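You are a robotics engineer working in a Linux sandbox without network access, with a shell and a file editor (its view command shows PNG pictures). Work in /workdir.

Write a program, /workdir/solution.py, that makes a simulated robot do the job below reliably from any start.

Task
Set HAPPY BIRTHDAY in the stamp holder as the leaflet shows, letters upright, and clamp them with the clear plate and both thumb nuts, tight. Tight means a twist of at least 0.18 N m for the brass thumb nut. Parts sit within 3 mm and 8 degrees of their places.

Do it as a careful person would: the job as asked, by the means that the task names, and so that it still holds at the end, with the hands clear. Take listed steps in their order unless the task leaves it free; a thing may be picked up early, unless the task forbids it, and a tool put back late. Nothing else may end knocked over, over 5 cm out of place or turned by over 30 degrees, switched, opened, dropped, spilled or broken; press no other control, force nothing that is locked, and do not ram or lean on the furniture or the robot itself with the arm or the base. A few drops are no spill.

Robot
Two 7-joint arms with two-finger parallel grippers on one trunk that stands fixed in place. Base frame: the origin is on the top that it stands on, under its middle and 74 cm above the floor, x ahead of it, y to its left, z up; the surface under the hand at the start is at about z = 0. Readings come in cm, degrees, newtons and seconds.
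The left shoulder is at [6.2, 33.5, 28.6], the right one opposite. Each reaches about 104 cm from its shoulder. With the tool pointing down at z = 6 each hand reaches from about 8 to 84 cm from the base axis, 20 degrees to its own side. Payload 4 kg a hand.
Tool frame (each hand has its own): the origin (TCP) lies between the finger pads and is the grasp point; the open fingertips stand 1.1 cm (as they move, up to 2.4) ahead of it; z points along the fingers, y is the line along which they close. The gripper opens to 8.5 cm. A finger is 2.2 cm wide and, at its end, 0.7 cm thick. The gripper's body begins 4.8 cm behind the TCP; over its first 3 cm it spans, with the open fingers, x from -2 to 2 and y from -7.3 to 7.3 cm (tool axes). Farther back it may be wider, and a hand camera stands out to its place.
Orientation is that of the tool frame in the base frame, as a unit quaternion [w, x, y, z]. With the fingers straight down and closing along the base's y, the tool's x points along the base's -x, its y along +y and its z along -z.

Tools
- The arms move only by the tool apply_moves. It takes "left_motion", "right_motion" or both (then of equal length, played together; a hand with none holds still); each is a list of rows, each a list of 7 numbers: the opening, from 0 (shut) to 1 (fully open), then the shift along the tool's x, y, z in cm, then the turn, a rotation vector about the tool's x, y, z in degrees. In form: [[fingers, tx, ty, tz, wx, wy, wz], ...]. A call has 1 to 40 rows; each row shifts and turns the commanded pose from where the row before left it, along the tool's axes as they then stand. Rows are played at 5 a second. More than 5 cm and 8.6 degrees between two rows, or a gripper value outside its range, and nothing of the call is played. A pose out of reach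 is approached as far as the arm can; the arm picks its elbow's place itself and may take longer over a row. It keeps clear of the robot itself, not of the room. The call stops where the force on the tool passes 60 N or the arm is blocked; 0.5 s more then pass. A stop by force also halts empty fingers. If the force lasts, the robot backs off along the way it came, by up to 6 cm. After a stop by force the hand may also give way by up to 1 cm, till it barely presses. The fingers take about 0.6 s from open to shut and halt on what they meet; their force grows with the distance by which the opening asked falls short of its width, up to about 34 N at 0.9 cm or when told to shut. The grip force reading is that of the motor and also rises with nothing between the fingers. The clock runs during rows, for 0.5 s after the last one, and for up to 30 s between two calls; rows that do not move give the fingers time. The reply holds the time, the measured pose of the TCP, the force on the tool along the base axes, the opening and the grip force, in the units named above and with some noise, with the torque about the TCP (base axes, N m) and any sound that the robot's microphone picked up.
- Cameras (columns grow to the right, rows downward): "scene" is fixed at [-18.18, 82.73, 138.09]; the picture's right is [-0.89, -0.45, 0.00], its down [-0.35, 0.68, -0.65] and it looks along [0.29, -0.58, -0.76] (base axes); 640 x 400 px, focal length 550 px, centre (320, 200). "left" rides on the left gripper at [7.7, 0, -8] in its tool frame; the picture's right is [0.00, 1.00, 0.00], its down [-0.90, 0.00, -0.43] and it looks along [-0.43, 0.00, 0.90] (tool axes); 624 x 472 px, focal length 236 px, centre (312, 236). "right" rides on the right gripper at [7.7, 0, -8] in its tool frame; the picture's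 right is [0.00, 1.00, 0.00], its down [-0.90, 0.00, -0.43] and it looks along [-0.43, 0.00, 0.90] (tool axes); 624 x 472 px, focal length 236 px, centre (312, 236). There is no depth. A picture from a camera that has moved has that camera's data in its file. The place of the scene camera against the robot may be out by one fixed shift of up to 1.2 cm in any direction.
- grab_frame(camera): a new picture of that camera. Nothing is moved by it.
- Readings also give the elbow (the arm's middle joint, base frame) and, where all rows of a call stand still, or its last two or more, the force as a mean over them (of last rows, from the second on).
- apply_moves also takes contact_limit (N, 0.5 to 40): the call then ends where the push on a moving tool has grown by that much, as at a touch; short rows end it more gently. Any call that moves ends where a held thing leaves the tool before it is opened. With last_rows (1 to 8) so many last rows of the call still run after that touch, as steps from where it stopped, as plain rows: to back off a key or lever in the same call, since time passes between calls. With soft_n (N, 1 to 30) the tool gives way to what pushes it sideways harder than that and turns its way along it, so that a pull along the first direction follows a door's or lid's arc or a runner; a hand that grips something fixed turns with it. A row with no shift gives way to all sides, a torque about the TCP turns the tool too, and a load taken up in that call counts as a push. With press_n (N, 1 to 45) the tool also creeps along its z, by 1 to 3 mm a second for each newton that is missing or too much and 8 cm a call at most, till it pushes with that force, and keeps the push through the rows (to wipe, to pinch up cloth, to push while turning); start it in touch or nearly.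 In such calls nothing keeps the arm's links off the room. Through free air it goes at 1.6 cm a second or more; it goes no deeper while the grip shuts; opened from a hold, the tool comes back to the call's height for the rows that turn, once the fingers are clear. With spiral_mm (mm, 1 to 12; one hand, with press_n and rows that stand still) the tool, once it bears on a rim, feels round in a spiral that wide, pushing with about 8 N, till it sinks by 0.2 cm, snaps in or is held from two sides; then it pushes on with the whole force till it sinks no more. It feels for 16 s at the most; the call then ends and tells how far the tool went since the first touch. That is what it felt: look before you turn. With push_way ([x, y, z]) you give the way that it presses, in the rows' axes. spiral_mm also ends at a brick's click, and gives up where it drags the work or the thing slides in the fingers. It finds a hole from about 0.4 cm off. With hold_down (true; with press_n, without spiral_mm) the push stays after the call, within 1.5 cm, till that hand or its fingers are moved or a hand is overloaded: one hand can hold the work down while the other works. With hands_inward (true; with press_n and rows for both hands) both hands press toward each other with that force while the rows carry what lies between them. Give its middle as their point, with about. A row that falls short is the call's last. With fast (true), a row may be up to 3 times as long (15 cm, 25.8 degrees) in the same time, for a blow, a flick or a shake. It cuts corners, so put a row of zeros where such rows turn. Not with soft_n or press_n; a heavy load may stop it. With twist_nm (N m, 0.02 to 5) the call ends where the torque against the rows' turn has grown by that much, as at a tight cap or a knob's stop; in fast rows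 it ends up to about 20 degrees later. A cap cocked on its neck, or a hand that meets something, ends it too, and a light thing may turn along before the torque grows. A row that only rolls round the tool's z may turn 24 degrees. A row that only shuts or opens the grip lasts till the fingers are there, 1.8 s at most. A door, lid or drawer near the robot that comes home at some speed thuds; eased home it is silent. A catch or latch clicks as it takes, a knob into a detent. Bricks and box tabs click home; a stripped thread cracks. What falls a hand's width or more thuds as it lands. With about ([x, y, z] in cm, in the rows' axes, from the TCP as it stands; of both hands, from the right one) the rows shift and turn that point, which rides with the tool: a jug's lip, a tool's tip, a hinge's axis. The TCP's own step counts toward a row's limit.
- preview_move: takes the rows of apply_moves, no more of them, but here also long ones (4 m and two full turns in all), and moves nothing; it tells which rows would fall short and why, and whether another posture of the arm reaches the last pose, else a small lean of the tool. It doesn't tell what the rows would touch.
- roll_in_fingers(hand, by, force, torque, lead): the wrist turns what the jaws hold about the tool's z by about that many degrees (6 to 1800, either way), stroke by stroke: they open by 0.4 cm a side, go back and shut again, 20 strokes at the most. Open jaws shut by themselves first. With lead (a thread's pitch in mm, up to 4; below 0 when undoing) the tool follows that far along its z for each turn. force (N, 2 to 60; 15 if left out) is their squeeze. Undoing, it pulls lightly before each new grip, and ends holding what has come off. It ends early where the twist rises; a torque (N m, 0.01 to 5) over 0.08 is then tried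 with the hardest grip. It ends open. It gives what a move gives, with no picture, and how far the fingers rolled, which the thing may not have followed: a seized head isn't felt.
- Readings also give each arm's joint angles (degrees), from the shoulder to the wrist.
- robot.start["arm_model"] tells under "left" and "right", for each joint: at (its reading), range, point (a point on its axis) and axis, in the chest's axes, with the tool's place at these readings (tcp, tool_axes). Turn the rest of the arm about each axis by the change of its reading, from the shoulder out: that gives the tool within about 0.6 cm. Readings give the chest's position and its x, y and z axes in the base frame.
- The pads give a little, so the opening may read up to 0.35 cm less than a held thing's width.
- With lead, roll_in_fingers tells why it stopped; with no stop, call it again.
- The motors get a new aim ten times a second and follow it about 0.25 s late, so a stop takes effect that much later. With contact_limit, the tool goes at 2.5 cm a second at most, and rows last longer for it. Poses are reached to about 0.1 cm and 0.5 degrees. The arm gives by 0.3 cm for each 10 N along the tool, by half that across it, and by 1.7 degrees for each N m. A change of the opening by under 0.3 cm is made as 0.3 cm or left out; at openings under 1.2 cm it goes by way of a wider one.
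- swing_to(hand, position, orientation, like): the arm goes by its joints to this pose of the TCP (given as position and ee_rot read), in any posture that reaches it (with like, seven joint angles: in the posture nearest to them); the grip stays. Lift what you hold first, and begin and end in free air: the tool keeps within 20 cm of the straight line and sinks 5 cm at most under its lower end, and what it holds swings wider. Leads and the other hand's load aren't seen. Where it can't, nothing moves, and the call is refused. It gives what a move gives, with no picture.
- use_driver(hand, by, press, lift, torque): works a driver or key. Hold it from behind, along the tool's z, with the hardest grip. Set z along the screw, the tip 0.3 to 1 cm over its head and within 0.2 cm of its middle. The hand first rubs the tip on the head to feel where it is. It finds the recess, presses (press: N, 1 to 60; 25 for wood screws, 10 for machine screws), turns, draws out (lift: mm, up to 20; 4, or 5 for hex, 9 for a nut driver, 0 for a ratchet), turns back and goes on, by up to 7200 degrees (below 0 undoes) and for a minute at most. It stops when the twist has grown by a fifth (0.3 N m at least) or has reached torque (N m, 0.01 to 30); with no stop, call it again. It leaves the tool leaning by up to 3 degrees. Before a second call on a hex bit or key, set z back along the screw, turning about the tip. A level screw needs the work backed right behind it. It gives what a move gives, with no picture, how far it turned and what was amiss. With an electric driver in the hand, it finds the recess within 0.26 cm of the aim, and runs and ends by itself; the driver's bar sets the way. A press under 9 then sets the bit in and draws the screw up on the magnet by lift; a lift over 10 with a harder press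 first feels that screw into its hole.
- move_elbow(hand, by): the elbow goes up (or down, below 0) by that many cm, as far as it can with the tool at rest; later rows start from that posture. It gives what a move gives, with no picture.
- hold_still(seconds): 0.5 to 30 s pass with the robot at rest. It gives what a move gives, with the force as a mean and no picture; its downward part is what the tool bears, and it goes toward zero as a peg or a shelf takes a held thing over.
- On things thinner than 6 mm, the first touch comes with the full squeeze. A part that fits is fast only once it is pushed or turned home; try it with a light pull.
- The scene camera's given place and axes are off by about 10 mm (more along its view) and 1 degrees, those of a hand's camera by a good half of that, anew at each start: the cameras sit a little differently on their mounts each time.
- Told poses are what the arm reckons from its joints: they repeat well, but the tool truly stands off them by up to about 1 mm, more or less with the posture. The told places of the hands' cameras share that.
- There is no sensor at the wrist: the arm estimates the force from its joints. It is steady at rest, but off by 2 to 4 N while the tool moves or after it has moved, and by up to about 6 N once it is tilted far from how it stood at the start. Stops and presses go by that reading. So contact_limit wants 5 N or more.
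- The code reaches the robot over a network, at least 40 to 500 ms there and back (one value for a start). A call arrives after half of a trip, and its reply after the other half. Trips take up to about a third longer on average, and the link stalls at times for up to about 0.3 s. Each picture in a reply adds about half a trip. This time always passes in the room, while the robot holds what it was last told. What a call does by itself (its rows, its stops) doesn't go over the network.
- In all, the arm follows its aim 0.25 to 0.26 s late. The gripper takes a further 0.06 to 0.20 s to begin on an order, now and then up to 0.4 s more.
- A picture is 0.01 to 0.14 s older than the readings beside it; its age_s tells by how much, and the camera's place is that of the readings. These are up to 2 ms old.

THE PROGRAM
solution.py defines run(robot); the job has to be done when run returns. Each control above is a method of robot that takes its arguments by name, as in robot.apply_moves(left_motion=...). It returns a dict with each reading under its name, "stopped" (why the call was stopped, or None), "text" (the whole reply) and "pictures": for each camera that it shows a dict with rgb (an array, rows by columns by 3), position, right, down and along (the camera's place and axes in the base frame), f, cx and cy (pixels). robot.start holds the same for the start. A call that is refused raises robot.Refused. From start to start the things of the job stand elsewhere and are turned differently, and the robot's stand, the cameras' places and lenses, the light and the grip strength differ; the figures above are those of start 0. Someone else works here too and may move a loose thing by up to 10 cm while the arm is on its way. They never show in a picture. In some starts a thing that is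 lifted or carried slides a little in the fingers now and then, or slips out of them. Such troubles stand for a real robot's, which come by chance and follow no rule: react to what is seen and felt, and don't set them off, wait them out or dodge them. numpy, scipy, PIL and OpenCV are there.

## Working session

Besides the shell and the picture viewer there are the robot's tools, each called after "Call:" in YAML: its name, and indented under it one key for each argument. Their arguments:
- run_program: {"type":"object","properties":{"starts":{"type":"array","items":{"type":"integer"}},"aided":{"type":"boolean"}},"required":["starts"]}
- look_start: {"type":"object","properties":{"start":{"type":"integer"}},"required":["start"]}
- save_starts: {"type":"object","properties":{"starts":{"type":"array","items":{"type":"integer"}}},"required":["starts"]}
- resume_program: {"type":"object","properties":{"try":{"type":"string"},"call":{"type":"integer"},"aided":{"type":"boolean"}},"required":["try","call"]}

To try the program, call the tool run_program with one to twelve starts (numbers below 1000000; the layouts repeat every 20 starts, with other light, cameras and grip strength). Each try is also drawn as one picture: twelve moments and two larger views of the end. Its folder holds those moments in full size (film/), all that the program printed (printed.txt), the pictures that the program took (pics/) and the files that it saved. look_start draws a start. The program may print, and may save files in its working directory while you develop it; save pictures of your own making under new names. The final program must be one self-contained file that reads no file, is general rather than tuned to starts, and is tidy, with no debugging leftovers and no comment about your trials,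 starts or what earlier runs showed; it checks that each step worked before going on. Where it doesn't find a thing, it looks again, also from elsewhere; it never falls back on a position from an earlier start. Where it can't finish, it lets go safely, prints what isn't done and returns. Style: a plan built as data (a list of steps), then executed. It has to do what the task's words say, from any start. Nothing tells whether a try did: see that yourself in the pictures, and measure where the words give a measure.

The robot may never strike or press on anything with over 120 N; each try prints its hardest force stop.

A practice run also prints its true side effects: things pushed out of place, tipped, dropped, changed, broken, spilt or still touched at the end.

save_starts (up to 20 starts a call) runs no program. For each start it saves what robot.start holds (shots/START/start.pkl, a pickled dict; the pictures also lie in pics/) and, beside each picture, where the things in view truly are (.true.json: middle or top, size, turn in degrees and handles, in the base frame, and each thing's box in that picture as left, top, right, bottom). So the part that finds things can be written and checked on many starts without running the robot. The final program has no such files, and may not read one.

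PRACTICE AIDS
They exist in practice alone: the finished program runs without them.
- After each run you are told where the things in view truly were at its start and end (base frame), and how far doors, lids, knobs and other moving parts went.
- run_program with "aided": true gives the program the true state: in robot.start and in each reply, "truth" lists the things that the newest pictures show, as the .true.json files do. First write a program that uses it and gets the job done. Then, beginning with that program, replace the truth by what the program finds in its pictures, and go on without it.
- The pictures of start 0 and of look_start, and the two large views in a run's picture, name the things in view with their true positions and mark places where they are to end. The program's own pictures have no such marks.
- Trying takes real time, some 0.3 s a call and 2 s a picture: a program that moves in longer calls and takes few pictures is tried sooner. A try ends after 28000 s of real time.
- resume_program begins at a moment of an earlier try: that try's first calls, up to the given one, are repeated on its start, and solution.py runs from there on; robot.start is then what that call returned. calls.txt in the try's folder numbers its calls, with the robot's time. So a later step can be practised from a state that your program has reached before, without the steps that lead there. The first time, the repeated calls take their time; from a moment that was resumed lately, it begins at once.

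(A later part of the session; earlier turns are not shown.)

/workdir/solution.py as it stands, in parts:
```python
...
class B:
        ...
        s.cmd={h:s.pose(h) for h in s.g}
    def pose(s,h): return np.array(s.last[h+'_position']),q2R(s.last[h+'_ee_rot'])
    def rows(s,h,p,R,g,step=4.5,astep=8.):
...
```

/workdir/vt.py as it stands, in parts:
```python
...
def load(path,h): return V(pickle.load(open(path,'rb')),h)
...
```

View /tmp/a.png

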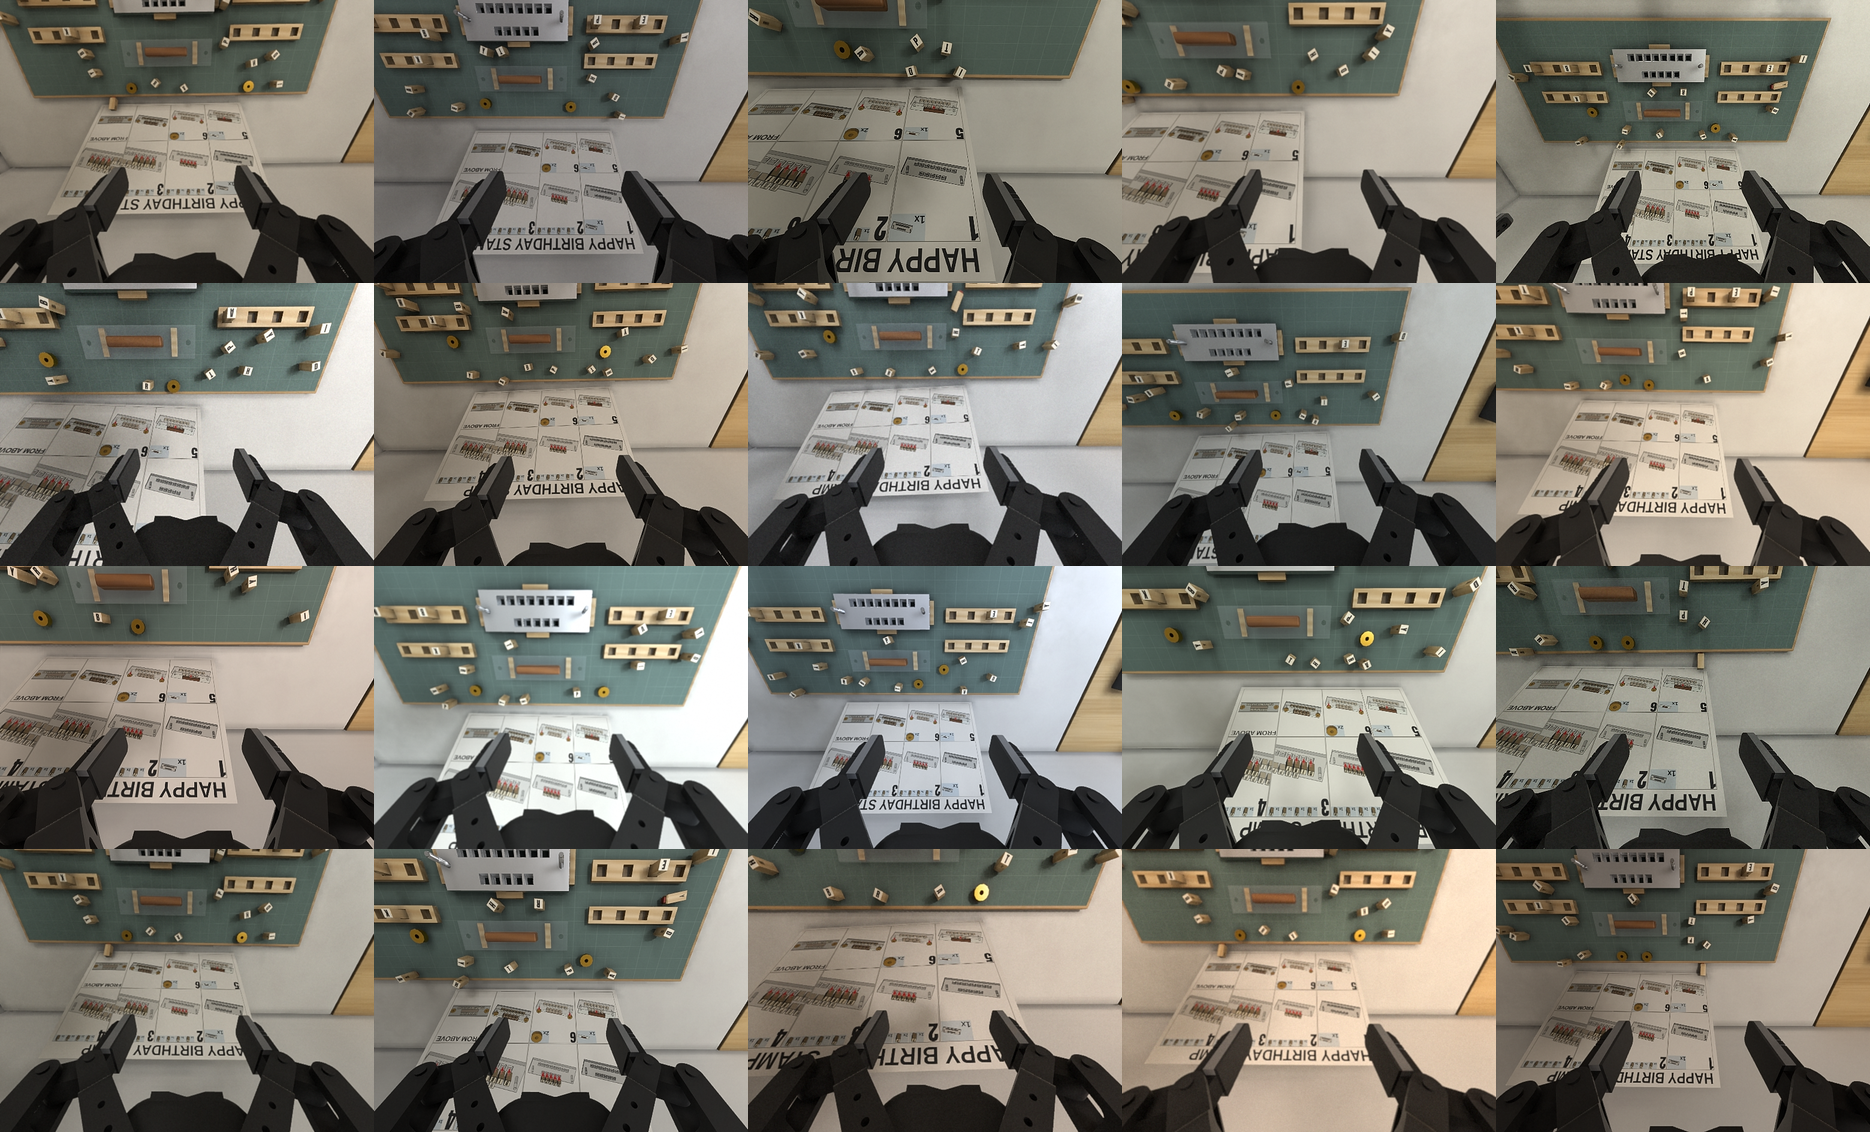

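```bash
mkdir -p /workdir/src; cd /workdir; cat > src/a_geom.py <<'E'
"""Set HAPPY BIRTHDAY in the stamp holder and clamp it with the clear plate and both thumb nuts.

Lengths are in cm and angles in degrees. Places are in the base frame unless said otherwise.
The holder's own frame has x toward the tops of the letters and y toward the start of the lines.
"""
import itertools
from dataclasses import dataclass, field, replace

import cv2
import numpy as np
from scipy.ndimage import map_coordinates
from scipy.spatial.transform import Rotation

# ---------------------------------------------------------------- the parts

LINES = (("HAPPY", 1.9), ("BIRTHDAY", -1.9))       # text and its x in the holder
SLOT_PITCH, SLOT_WIDTH, SLOT_DEPTH = 2.0, 1.6, 1.55
HOLDER_SIZE = (7.2, 22.4, 1.7)
HOLDER_TOP = 3.2
STUD_Y, STUD_HEIGHT, STUD_RADIUS = 9.8, 4.4, 0.4
BOARD_HEIGHT = 1.5
PEG_SIZE = (1.5, 1.5, 4.0)
PLATE_SIZE = (5.8, 22.4, 0.45)
PLATE_HOLE = 0.5
HANDLE_SIZE = (1.8, 10.0, 2.85)
NUT_RADIUS, NUT_BORE, NUT_HEIGHT = 1.39, 0.39, 1.7
LEAFLET_FOOT, LEAFLET_LEAN = 24.0, 26.0            # the leaflet leans back from behind the board

# Wooden fittings of the board as (centre, size) in the holder's frame, z = 0 at the holder's top.
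FITTINGS = (
    [((x, s * 23.9, -0.9), (3.0, 17.0, 1.6)) for x in (0.5, 7.5) for s in (1, -1)]
    + [((s * 4.2, 0.0, -1.25), (1.0, 5.0, 0.9)) for s in (1, -1)]
    + [((0.0, s * 11.8, -1.25), (5.0, 1.0, 0.9)) for s in (1, -1)]
    + [((11.5, s * 6.9, -1.3), (5.0, 1.2, 0.8)) for s in (1, -1)])
BOARD = ((6.0, 0.0, -2.45), (32.0, 80.0, 1.5))

# ---------------------------------------------------------------- the robot

HANDS = ("left", "right")
SIDE = {"left": 1, "right": -1}
FULL_GAP = 8.5
UPPER_ARM, FOREARM, WRIST_TO_TCP = 42.1, 31.4, 30.95
CAMERA_PLACE = np.array([7.7, 0.0, -8.0])
CAMERA_AXES = np.array([[0, 1, 0], [-0.9029, 0, -0.4299], [-0.4299, 0, 0.9029]]).T
UP = np.array([0.0, 0.0, 1.0])


class Trouble(Exception):
    """A step did not work out; the hand is safe and the step may be tried again."""


# ---------------------------------------------------------------- geometry

def unit(v):
    return v / np.maximum(np.linalg.norm(v, axis=-1, keepdims=True), 1e-9)


def wrap(angle):
    return (angle + 180.0) % 360.0 - 180.0


def azimuth(v):
    return float(np.degrees(np.arctan2(v[1], v[0])))


def angle_between(a, b):
    return float(np.degrees(np.arccos(np.clip(unit(a) @ unit(b), -1, 1))))


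def turn(axis, angle):
    return Rotation.from_euler(axis, angle, degrees=True).as_matrix()


def spin(vector):
    return cv2.Rodrigues(np.radians(np.asarray(vector, float)))[0]


@dataclass(frozen=True, eq=False)
class Frame:
    """A rigid pose: origin p and axes R."""
    p: np.ndarray
    R: np.ndarray = field(default_factory=lambda: np.eye(3))

    def __matmul__(self, other):
        return Frame(self.out(other.p), self.R @ other.R)

    def out(self, points):
        return np.asarray(points, float) @ self.R.T + self.p

    def into(self, points):
        return (np.asarray(points, float) - self.p) @ self.R

    def inverse(self):
        return Frame(-self.R.T @ self.p, self.R.T)

    def shifted(self, shift):
        return Frame(self.p + shift, self.R)

    def nudged(self, x):
        """The frame moved by x[:3] and turned by x[3:6], both in its own axes."""
        return Frame(self.out(x[:3]), self.R @ spin(x[3:6]))

    @property
    def yaw(self):
        return azimuth(self.R[:, 0])

    @property
    def tilt(self):
        return angle_between(self.R[:, 2], UP)


def level(p, yaw=0.0):
    return Frame(np.array(p, float), turn("z", yaw))


CAMERA_MOUNT = Frame(CAMERA_PLACE, Rotation.from_matrix(CAMERA_AXES).as_matrix())
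FINGERS_DOWN = np.diag([1.0, -1.0, -1.0])
CORNERS = np.array(list(itertools.product((-1, 1), repeat=3)), float)


@dataclass(frozen=True, eq=False)
class Box:
    frame: Frame
    half: np.ndarray

    @staticmethod
    def at(frame, centre, size):
        return Box(Frame(frame.out(centre), frame.R), np.array(size, float) / 2)

    def corners(self, grow=0.0):
        return self.frame.out(CORNERS * (self.half + grow))

    def distance(self, points):
        """Distance from the box to each point, negative inside."""
        d = np.abs(self.frame.into(points)) - self.half
        return np.linalg.norm(np.maximum(d, 0), axis=-1) + np.minimum(d.max(-1), 0)

    def hides(self, eye, points, grow=0.0):
        """Whether the box stands between the eye and each point."""
        start = self.frame.into(eye)
        step = self.frame.into(points) - start
        step = np.where(np.abs(step) < 1e-9, 1e-9, step)
        a, b = (-self.half - grow - start) / step, (self.half + grow - start) / step
        enter, leave = np.minimum(a, b).max(-1), np.maximum(a, b).min(-1)
        return (enter < leave) & (enter < 0.99) & (leave > 0)

    def skin(self, spacing):
        """Points all over the surface."""
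        axes = [np.linspace(-h, h, int(np.ceil(2 * h / spacing)) + 1) for h in self.half]
        grid = np.stack(np.meshgrid(*axes), -1).reshape(-1, 3)
        return self.frame.out(grid[(np.abs(grid) >= self.half - 1e-6).any(1)])


@dataclass(frozen=True, eq=False)
class Aim:
    """A tool pose. yaw is where the camera stands out to, counted on through whole turns;
    lean tips the hand toward the camera's side; roll tips the line along which the fingers close."""
    p: np.ndarray
    yaw: float
    lean: float = 0.0
    roll: float = 0.0

    @staticmethod
    def of(frame, near_yaw):
        yaw, roll, lean = Rotation.from_matrix(frame.R @ FINGERS_DOWN).as_euler("ZXY", degrees=True)
        return Aim(frame.p, near_yaw + wrap(yaw - near_yaw), lean, roll)

    @property
    def frame(self):
        R = Rotation.from_euler("ZXY", [self.yaw, self.roll, self.lean], degrees=True).as_matrix()
        return Frame(np.array(self.p, float), R @ FINGERS_DOWN)

    def toward(self, other, share):
        return Aim(*(a + (b - a) * share for a, b in zip(
            (np.asarray(self.p, float), self.yaw, self.lean, self.roll),
            (np.asarray(other.p, float), other.yaw, other.lean, other.roll))))

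    def shifted(self, shift):
        return replace(self, p=np.asarray(self.p, float) + shift)

    def raised(self, height):
        return self.shifted(height * UP)

    def at_height(self, z):
        return self.raised(z - self.p[2])


def fingertip(gap):
    """How far the fingertips stand ahead of the TCP: they swing forward as they shut."""
    return 1.1 + np.sqrt(5.75 ** 2 - (3.7 - (8.54 - gap) / 2) ** 2) - 4.4


def finger_boxes(gap):
    """The fingers and their links, in the tool frame."""
    tip, inner = fingertip(gap), gap / 2
    spans = [(1.1, inner, inner + 0.8, tip - 1.6, tip),
             (1.1, inner, inner + 1.3, tip - 3.8, tip - 1.6),
             (1.4, inner, inner + 2.3, tip - 4.7, tip - 3.4),
             (1.9, max(inner - 1.0, 0.3), inner + 3.3, tip - 6.2, tip - 4.5),
             (2.0, 0.0, max(inner + 3.2, 6.2), -9.0, tip - 6.2)]
    origin = Frame(np.zeros(3))
    return [Box.at(origin, (0, s * (y0 + y1) / 2, (z0 + z1) / 2), (2 * x, y1 - y0, z1 - z0))
            for x, y0, y1, z0, z1 in spans for s in (1, -1)]


def hand_points(gap):
    """Points on the whole hand in the tool frame, and the room that each wants around it."""
    origin = Frame(np.zeros(3))
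    bulk = [Box.at(origin, (0, 0, -11.0), (7.6, 8.4, 6.4)),       # palm
            Box.at(origin, (0, 0, -24.0), (9.0, 9.0, 20.0)),      # wrist
            Box.at(origin, (7.3, 0, -10.0), (7.0, 5.0, 6.4)),     # camera
            Box.at(origin, (5.5, 0, -17.5), (7.0, 9.4, 6.0))]     # hood on the wrist
    fingers = finger_boxes(gap)
    groups = ([(box.skin(0.4), 0.0) for box in fingers[:4]] + [(box.skin(0.8), 0.2) for box in fingers[4:]]
              + [(box.skin(1.4), 0.5) for box in bulk])
    return (np.concatenate([points for points, _ in groups]),
            np.concatenate([np.full(len(points), room) for points, room in groups]))

E
cat > src/b_view.py <<'E'

# ---------------------------------------------------------------- pictures

class View:
    """One picture of a hand camera, with the tool pose at which it was taken."""

    def __init__(self, hand, picture, gap, mount=CAMERA_MOUNT):
        self.hand, self.gap, self.mount = hand, gap, mount
        self.rgb = cv2.GaussianBlur(picture["rgb"].astype(np.float32), (0, 0), 0.5)
        self.focal = picture["f"]
        self.centre = np.array([picture["cx"], picture["cy"]]) - 0.5
        axes = np.column_stack([picture["right"], picture["down"], picture["along"]])
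        told = Frame(np.array(picture["position"], float), Rotation.from_matrix(axes).as_matrix())
        self.tool = told @ CAMERA_MOUNT.inverse()

    @property
    def eye(self):
        return self.tool @ self.mount

    def project(self, points, eye=None):
        q = (eye or self.eye).into(points)
        return q[..., :2] / np.maximum(q[..., 2:], 0.3) * self.focal + self.centre

    def rays(self, pixels):
        flat = (np.asarray(pixels, float) - self.centre) / self.focal
        return unit(np.concatenate([flat, np.ones(flat.shape[:-1] + (1,))], -1) @ self.eye.R.T)

    def hit(self, pixels, z):
        rays, eye = self.rays(pixels), self.eye.p
        return eye + rays * (z - eye[2]) / np.minimum(rays[..., 2:], -1e-3)

    def cover(self, boxes, grow=0.0):
        """The pixels that the boxes cover."""
        mask, eye = np.zeros(self.rgb.shape[:2], np.uint8), self.eye
        for box in boxes:
            corners = box.corners(grow)
            if eye.into(corners)[:, 2].max() > 1.0:
                hull = cv2.convexHull(np.round(self.project(corners, eye) * 8).astype(np.int32))
                cv2.fillConvexPoly(mask, hull, 1, shift=3)
        return mask > 0

    def open_field(self):
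        """The pixels that show the room and not the robot's own fingers."""
        if getattr(self, "_field", (None,))[0] is not self.mount:
            grow = 0.5 if self.mount is CAMERA_MOUNT else 0.06
            free = ~self.cover([Box(self.tool @ b.frame, b.half) for b in finger_boxes(self.gap)], grow)
            free[:2], free[-2:], free[:, :2], free[:, -2:] = False, False, False, False
            self._field = (self.mount, free)
        return self._field[1]

    def sees(self, points, boxes=(), grow=0.0):
        eye = self.eye
        seen = lookup(self.open_field(), self.project(points, eye)) & (eye.into(points)[..., 2] > 2.0)
        for box in boxes:
            seen &= ~box.hides(eye.p, points, grow)
        return seen

    def patch(self, image, frame, half, scale):
        """The image laid flat onto a frame's x-y plane, x up and y to the left, and what of it is seen."""
        xs, ys = ((np.arange(int(round(2 * h * scale)))[::-1] + 0.5) / scale - h for h in half)
        grid = frame.out(np.stack([*np.meshgrid(xs, ys, indexing="ij"), np.zeros((len(xs), len(ys)))], -1))
        pixels = self.project(grid).astype(np.float32)
        flat = cv2.remap(image, pixels, None, cv2.INTER_LINEAR, borderMode=cv2.BORDER_REPLICATE)
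        return flat, lookup(self.open_field(), pixels)


def lookup(image, pixels):
    """The values at the nearest pixels; the border stands in for what lies outside."""
    columns = np.clip(np.rint(pixels[..., 0]), 0, image.shape[1] - 1).astype(int)
    rows = np.clip(np.rint(pixels[..., 1]), 0, image.shape[0] - 1).astype(int)
    return image[rows, columns]


def sample(image, pixels):
    return map_coordinates(image, [pixels[..., 1], pixels[..., 0]], order=1, mode="nearest")


@dataclass
class Outline:
    """Points on a thing's edges, with the edges' directions and the ways toward their inner side."""
    points: np.ndarray
    along: np.ndarray
    inward: np.ndarray

    def __add__(self, other):
        return Outline(*(np.concatenate([a, b]) for a, b in zip(vars(self).values(), vars(other).values())))

    def only(self, keep):
        return Outline(self.points[keep], self.along[keep], self.inward[keep])

    def placed(self, frame):
        return Outline(frame.out(self.points), self.along @ frame.R.T, self.inward @ frame.R.T)


def rectangle(centre, size, spacing, hollow=False):
    rows = []
    for axis, sign in itertools.product((0, 1), (1, -1)):
        normal, along, reach = np.eye(3)[axis] * sign, np.eye(3)[1 - axis], size[1 - axis] / 2 - 0.25
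        for t in np.linspace(-reach, reach, max(2, int(2 * reach / spacing) + 1)):
            rows.append((centre + normal * size[axis] / 2 + along * t, along, normal if hollow else -normal))
    return Outline(*(np.array(column) for column in zip(*rows)))


def circle(centre, radius, count, hollow=False):
    a = np.arange(count) * 2 * np.pi / count
    out = np.column_stack([np.cos(a), np.sin(a), 0 * a])
    return Outline(centre + radius * out, np.cross(UP, out), out if hollow else -out)


def find_edges(view, image, outline, reach, signed=True, eye=None):
    """Search across each outline point for the steepest step, which if signed rises inward.
    Gives the pixels found, the search directions and the steps' heights."""
    start = view.project(outline.points, eye)
    along = unit(view.project(outline.points + 0.01 * outline.along, eye) - start)
    across = np.column_stack([-along[:, 1], along[:, 0]])
    inward = view.project(outline.points + 0.01 * outline.inward, eye) - start
    across *= np.where((across * inward).sum(1) < 0, -1, 1)[:, None]
    offsets = np.arange(-reach - 1.0, reach + 1.01, 0.5)
    line = start[:, None] + across[:, None] * offsets[:, None]
    strip = line[None] + np.array([-1, 0, 1])[:, None, None, None] * along[:, None]
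    planes = [image] if image.ndim == 2 else [image[..., k] for k in range(image.shape[2])]
    profile = np.stack([sample(plane, strip).mean(0) for plane in planes])
    steps = profile[..., 2:] - profile[..., :-2]
    steps = steps[0] if signed else np.linalg.norm(steps, axis=0)
    best, index = steps[:, 1:-1].argmax(1) + 1, np.arange(len(start))
    before, peak, after = (steps[index, best + k] for k in (-1, 0, 1))
    shift = np.clip(0.5 * (before - after) / np.minimum(before - 2 * peak + after, -1e-6), -1, 1)
    peak = np.where((peak >= before) & (peak >= after), peak, 0.0)
    return start + across * (offsets[best + 1] + 0.5 * shift)[:, None], across, peak


def solve(residuals, x, spread, softness, rounds=4):
    """Robust least squares; spread tells how far each unknown is expected to lie from zero."""
    x, spread = np.array(x, float), np.asarray(spread, float)
    for _ in range(rounds):
        r = residuals(x)
        J = np.column_stack([(residuals(x + step) - r) / 1e-4 for step in np.eye(len(x)) * 1e-4])
        weight = 1 / (1 + (r / softness) ** 2) / 0.5 ** 2
        x -= np.linalg.solve(J.T @ (J * weight[:, None]) + np.diag(spread ** -2),
                             J.T @ (weight * r) + x / spread ** 2)
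    return x


def fit_edges(parts, place, spread, reaches, floor=3.0):
    """Fit outlines to pictures. parts holds (view, image, outline, signed); place(x, k) gives the
    thing's frame and the camera's frame for part k. Edges may seem a little fatter or thinner
    than they are, which is fitted as well. Gives x and the share of points that lie on an edge."""
    x, share = np.zeros(len(spread) + 1), 0.0
    parts = [(k, *part) for k, part in enumerate(parts) if len(part[2].points)]
    for reach in reaches if parts else ():
        found = []
        for k, view, image, outline, signed in parts:
            frame, eye = place(x[:-1], k)
            pixels, across, height = find_edges(view, image, outline.placed(frame), reach, signed, eye)
            keep = height > floor
            found.append((k, view, outline.points[keep], pixels[keep], across[keep]))

        def residuals(y):
            gaps = []
            for k, view, points, pixels, across in found:
                frame, eye = place(y[:-1], k)
                gaps.append(((view.project(frame.out(points), eye) - pixels) * across).sum(1) - y[-1])
            return np.concatenate(gaps)

        x = solve(residuals, x, [*spread, 0.3], max(0.5, reach / 4), rounds=3)
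        share = np.sum(np.abs(residuals(x)) < 0.8) / sum(len(part[3].points) for part in parts)
    return x[:-1], share

E
cat > src/c_holder.py <<'E'

# ---------------------------------------------------------------- the holder and the cameras' mounts

@dataclass(frozen=True)
class Slot:
    letter: str
    x: float
    y: float


SLOTS = [Slot(letter, x, ((len(text) - 1) / 2 - k) * SLOT_PITCH)
         for text, x in LINES for k, letter in enumerate(text)]


def holder_outline():
    outline = rectangle(np.zeros(3), HOLDER_SIZE, 0.5)
    for slot in SLOTS:
        outline += rectangle(np.array([slot.x, slot.y, 0.0]), (SLOT_WIDTH, SLOT_WIDTH), 0.5, hollow=True)
    return outline


def spot_holder(view, around, half, yaws):
    """Match the pattern of the empty slots in a picture. Gives the holder's frame and the match."""
    scale, reach = 6, 13.0

    def contrast(image):
        return cv2.GaussianBlur(image, (0, 0), 0.2 * scale) - cv2.GaussianBlur(image, (0, 0), 1.2 * scale)

    flat, seen = view.patch(np.log(view.rgb[..., 2] + 20), level(around), np.add(half, reach), scale)
    flat = contrast(flat) * cv2.erode(seen.astype(np.float32), np.ones((7, 7)))
    ticks = reach - (np.arange(int(2 * reach * scale)) + 0.5) / scale
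    grid = np.stack(np.meshgrid(ticks, ticks, indexing="ij"), -1)
    best = (-1.0, None)
    for yaw in yaws:
        q = grid @ turn("z", yaw)[:2, :2]
        pattern = (np.abs(q) < np.array(HOLDER_SIZE[:2]) / 2).all(-1).astype(np.float32) * 0.7
        for slot in SLOTS:
            pattern[(np.abs(q - (slot.x, slot.y)) < SLOT_WIDTH / 2).all(-1)] = -0.3
        _, score, _, (column, row) = cv2.minMaxLoc(cv2.matchTemplate(flat, contrast(pattern), cv2.TM_CCORR_NORMED))
        if score > best[0]:
            best = (score, level(np.add(around, (half[0] - row / scale, half[1] - column / scale, 0)), yaw))
    return best[1], best[0]


def calibrate(views, holder):
    """Find how a camera truly sits on its hand, and the holder, from pictures taken all round it."""
    marks = np.array([(x, y, 0.0) for x in (-2, 2) for y in (-6, 0, 6)])
    sightings = []
    for view in views:
        frame, score = spot_holder(view, holder.p, (3, 3), holder.yaw + np.arange(-4, 4.1, 1.0))
        if score > 0.3:
            sightings.append((view, view.project(frame.out(marks))))
    if len(sightings) < 4:
        raise Trouble("the holder is not seen from enough sides")
    nominal = level((*holder.p[:2], HOLDER_TOP), holder.yaw)

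    def unpack(x):
        return CAMERA_MOUNT.nudged(x[:6]), nominal.nudged(np.r_[x[6:9], 0, 0, x[9]])

    def residuals(x):
        mount, frame = unpack(x)
        return np.concatenate([(v.project(frame.out(marks), v.tool @ mount) - pixels).ravel() / 3
                               for v, pixels in sightings])

    spread = np.array([0.5] * 3 + [1.0] * 3 + [3, 3, 0.3, 5])
    rough = solve(residuals, np.zeros(10), spread, 1.0, rounds=8)
    mount, frame = unpack(rough)
    outline, parts = holder_outline(), []
    for view, _ in sightings:
        view.mount = mount
        parts.append((view, view.rgb[..., 2], outline.only(view.sees(frame.out(outline.points))), True))

    def place(x, k):
        mount, frame = unpack(rough + x[:10])
        return frame, parts[k][0].tool.nudged(x[10 + 6 * k:16 + 6 * k]) @ mount

    x, share = fit_edges(parts, place, [*spread, *([0.015] * 3 + [0.03] * 3) * len(parts)], (4, 3, 2, 1.5, 1.5))
    if share < 0.45:
        raise Trouble("the holder's edges do not fit the pictures")
    return (*unpack(rough + x[:10]), share)


def refit_holder(view, holder, others):
    """The holder as one near picture shows it, which takes up the arm's small errors there."""
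    outline = holder_outline()
    points = holder.out(outline.points)
    keep = view.sees(points, others, 0.08) & (np.linalg.norm(points - view.eye.p, axis=1) < 26)

    def place(x, _):
        return holder.nudged(np.r_[x[:3], 0, 0, x[3]]), view.eye

    x, share = fit_edges([(view, view.rgb[..., 2], outline.only(keep), True)], place,
                         (0.2, 0.2, 0.02, 0.5), (3, 2, 1.5))
    return (place(x, 0)[0], share) if keep.sum() > 25 else (holder, 0.0)

E
cat > src/e_arm.py <<'E'

# ---------------------------------------------------------------- the arms

class Arms:
    """Both arms: where they are told to be, and the calls that move them."""

    def __init__(self, robot):
        self.robot, self.reply = robot, robot.start
        self.aim = {hand: Aim.of(self.tool(hand), -180.0) for hand in HANDS}
        self.opening = {hand: self.gap(hand) for hand in HANDS}
        self.mount = {hand: CAMERA_MOUNT for hand in HANDS}
        chest = np.array(robot.start["chest position"])
        self.shoulder = {hand: chest + robot.start["arm_model"][hand]["point"][1] for hand in HANDS}

    def tool(self, hand):
        w, x, y, z = self.reply[hand + "_ee_rot"]
        return Frame(np.array(self.reply[hand + "_position"], float), Rotation.from_quat([x, y, z, w]).as_matrix())

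    def here(self, hand):
        return Aim.of(self.tool(hand), self.aim[hand].yaw)

    def gap(self, hand):
        return self.reply[hand + "_finger_gap"]

    def force(self, hand):
        return np.array(self.reply[hand + "_ft_force"], float)

    def outward(self, hand, point):
        return azimuth(point - self.shoulder[hand])

    def look(self, hand):
        return View(hand, self.robot.grab_frame(camera=hand)["pictures"][hand], self.gap(hand), self.mount[hand])

    def strain(self, hand, aim):
        """How near a pose brings the arm to its limits, with the elbow up: 0 is at ease, 1 is at an end."""
        tool = aim.frame
        reach = tool.p - WRIST_TO_TCP * tool.R[:, 2] - self.shoulder[hand]
        length = np.linalg.norm(reach)
        if not 24.8 < length < 72.0:
            return 9.0
        along = (length ** 2 + UPPER_ARM ** 2 - FOREARM ** 2) / (2 * length)
        elbow = unit(reach) * along + unit(UP - unit(reach) * unit(reach)[2]) * np.sqrt(UPPER_ARM ** 2 - along ** 2)
        forearm = reach - elbow
        bend = angle_between(forearm, tool.R[:, 2])
        plain = aim.yaw - azimuth(reach)
        twist = plain + wrap(azimuth(tool.R.T @ forearm) - plain)
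        return max(0.0, (abs(twist) - 110) / 58, (bend - 95) / 20, (30 - bend) / 22,
                   (29 - length) / 4.2, (length - 66) / 6)

    def rows(self, hand, path, stride, swing):
        """The rows that lead through the poses of a path, and the pose after each of them."""
        rows, trail, last = [], [], self.aim[hand]
        opening = float(np.clip(self.opening[hand] / FULL_GAP, 0, 1))
        for goal in path:
            turned = np.abs([goal.yaw - last.yaw, goal.lean - last.lean, goal.roll - last.roll])
            angle = np.hypot(turned[0], turned[1]) + turned[2]
            count = int(max(1, np.ceil(np.linalg.norm(goal.p - last.p) / stride), np.ceil(angle / swing)))
            before = last.frame
            for k in range(count):
                trail.append(last.toward(goal, (k + 1) / count))
                after = trail[-1].frame
                step = before.inverse() @ after
                rows.append([opening, *step.p.tolist(), *Rotation.from_matrix(step.R).as_rotvec(degrees=True).tolist()])
                before = after
            last = goal
        return rows, trail

    def can_follow(self, hand, path):
        rows, _ = self.rows(hand, path, 40.0, 60.0)
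        try:
            return "fall short" not in self.robot.preview_move(**{hand + "_motion": rows})["text"]
        except self.robot.Refused:
            return False

    def note(self, hand, reply, trail):
        """Take in a reply. The commanded pose is only known by reckoning, so it is drawn toward the measured one."""
        self.reply = reply
        tool = self.tool(hand)
        nearest = min(trail[::-1], key=lambda aim: np.linalg.norm(aim.p - tool.p)
                      + 0.2 * np.degrees(Rotation.from_matrix(aim.frame.R.T @ tool.R).magnitude()))
        here, goal = Aim.of(tool, nearest.yaw), trail[-1]
        arrived = (not reply["stopped"] and np.linalg.norm(here.p - goal.p) < 0.5
                   and np.abs([here.yaw - goal.yaw, here.lean - goal.lean, here.roll - goal.roll]).max() < 2.0)
        self.aim[hand] = goal.toward(here, 0.3) if arrived else here
        return arrived

    def move(self, hand, *path, gap=None, stride=4.8, swing=8.3, rest=0, **options):
        """Follow a path. Tells whether the hand got to its end."""
        if gap is not None:
            self.opening[hand] = gap
        start = self.aim[hand]
        rows, trail = self.rows(hand, [*path, *[path[-1]] * rest], stride, swing)
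        for k in range(0, len(rows), 40):
            reply = self.robot.apply_moves(**{hand + "_motion": rows[k:k + 40]}, **options)
            if not self.note(hand, reply, [start, *trail[k:k + 40]]):
                return False
        return True

    def go(self, hand, *path, **options):
        """Follow a path through free air."""
        if not self.move(hand, *path, **options):
            raise Trouble(f"the {hand} hand did not get where it was sent ({self.reply['stopped'] or 'fell short'})")

    def grip(self, hand, gap):
        self.opening[hand] = gap
        self.reply = self.robot.apply_moves(**{hand + "_motion": [[gap / FULL_GAP, 0, 0, 0, 0, 0, 0]]})
        return self.gap(hand)

    def lift_elbow(self, hand):
        """Bring the elbow back up when it has drifted out to the side."""
        tool, shoulder = self.tool(hand), self.shoulder[hand]
        reach = unit(tool.p - WRIST_TO_TCP * tool.R[:, 2] - shoulder)
        elbow = np.array(self.reply[hand + "_elbow"]) - shoulder
        if angle_between(elbow - reach * (elbow @ reach), UP - reach * reach[2]) > 30:
            try:
                self.note(hand, self.robot.move_elbow(hand=hand, by=15), [self.aim[hand]])
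            except self.robot.Refused:
                pass

E
cat > dev_collect.py <<'E'
import time,pickle
def run(robot):
    A=Arms(robot); V=[]
    def look(h,tag):
        r=robot.grab_frame(camera=h); p=r['pictures'][h]
        V.append((tag,h,p,A.gap(h),r.get('truth'))); return View(h,p,A.gap(h),A.mount[h])
    def go(h,*path,**k):
        t=A.reply['t']; ok=A.move(h,*path,**k); e=A.here(h); g=path[-1]
        print(h,np.round(g.p,1),round(g.yaw),ok,'err',(e.p-g.p).round(2),np.round([e.yaw-g.yaw,e.lean-g.lean,e.roll-g.roll],1),'dt %.1f'%(A.reply['t']-t),'strain %.2f'%A.strain(h,g),np.round(A.reply[h+'_joint angles']).astype(int))
    F=dict(stride=8,swing=15,fast=True,rest=1)
    go('right',Aim(np.array([38,-40,28.]),-90),**F); A.lift_elbow('right')
    go('left',Aim(np.array([35,2,26.]),-150),**F)
    v=look('left','first'); t=time.time()
    holder,sc=spot_holder(v,(28,0,HOLDER_TOP),(14,20),np.arange(-40,41,4.)); print('first',holder.p,holder.yaw,sc,time.time()-t)
    for h in HANDS:
        s=SIDE[h]; o=A.outward(h,holder.p); vs=[]
        for yaw,lean,z in [(-100,0,15),(-35,-22,14),(35,18,17),(100,0,14)][::1]:
            a=Aim(holder.p*[1,1,0]+[0,0,z],o+yaw,lean)
            a=a.shifted(a.frame.R[:,0]*[1,1,0]*(-3 if lean<=0 else 2))
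            go(h,a,**F); vs.append(look(h,'cal'))
        a=Aim(holder.out([1,-s*2,9.5]),-90*s); go(h,a,**F); vs.append(look(h,'cal'))
        t=time.time()
        try:
            A.mount[h],hh,share=calibrate(vs,holder); m=CAMERA_MOUNT.inverse()@A.mount[h]
            print('CAL',h,m.p.round(2),Rotation.from_matrix(m.R).as_rotvec(degrees=True).round(2),hh.p.round(3),round(hh.yaw,2),round(share,2),'%.1fs'%(time.time()-t)); holder=hh
        except Trouble as e: print('CAL',h,e)
        for y in (4,13,22,31,40):
            go(h,Aim(holder.out([12,s*y,13.5]),-90*s),**F); look(h,'survey')
        A.lift_elbow(h)
        go(h,Aim(holder.out([13,s*40,24]),-90*s),**F)
    pickle.dump(V,open('views.pkl','wb'))
E
cat src/a_geom.py src/b_view.py src/c_holder.py src/e_arm.py dev_collect.py > solution.py; python3 -c "
from solution import *
import pickle,time
vs=[View('left',pickle.load(open(f'runs/004_start0/calL{k}.pkl','rb'))['pictures']['left'],8.5) for k in (0,2,4,7,9)]
t=time.time();h,s=spot_holder(vs[0],(28,0,3.2),(14,20),np.arange(-40,41,4.));print(h.p,h.yaw,s,time.time()-t)
m,h,s=calibrate(vs,h);m0=CAMERA_MOUNT.inverse()@m;print(m0.p,Rotation.from_matrix(m0.R).as_rotvec(degrees=True),h.p,h.yaw,s,time.time()-t)
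ims=[]
for v in [vs[0],View('left',pickle.load(open(f'runs/005_start0/p6.pkl','rb'))['pictures']['left'],1.47,m),View('left',pickle.load(open(f'runs/005_start0/p1.pkl','rb'))['pictures']['left'],2.56,m)]:
    v.mount=m; im=(255*(v.rgb/255)**.6).astype(np.uint8); cs,_=cv2.findContours(v.open_field().astype(np.uint8),cv2.RETR_LIST,cv2.CHAIN_APPROX_NONE); cv2.drawContours(im,cs,-1,(255,0,0),1); ims.append(im[200:])
cv2.imwrite('/tmp/a.png',np.hstack(ims)[...,::-1])
"
```

```text
[26.83333333 -7.33333333  3.2       ] 0.0 0.6972082853317261 0.21362590789794922
[ 0.15643095  0.07478534 -0.29779706] [-0.37510986  0.77199951  0.88449974] [26.96757962 -7.00138783  3.19197477] -0.10865576390304184 0.9527326440177253 0.904679536819458
```

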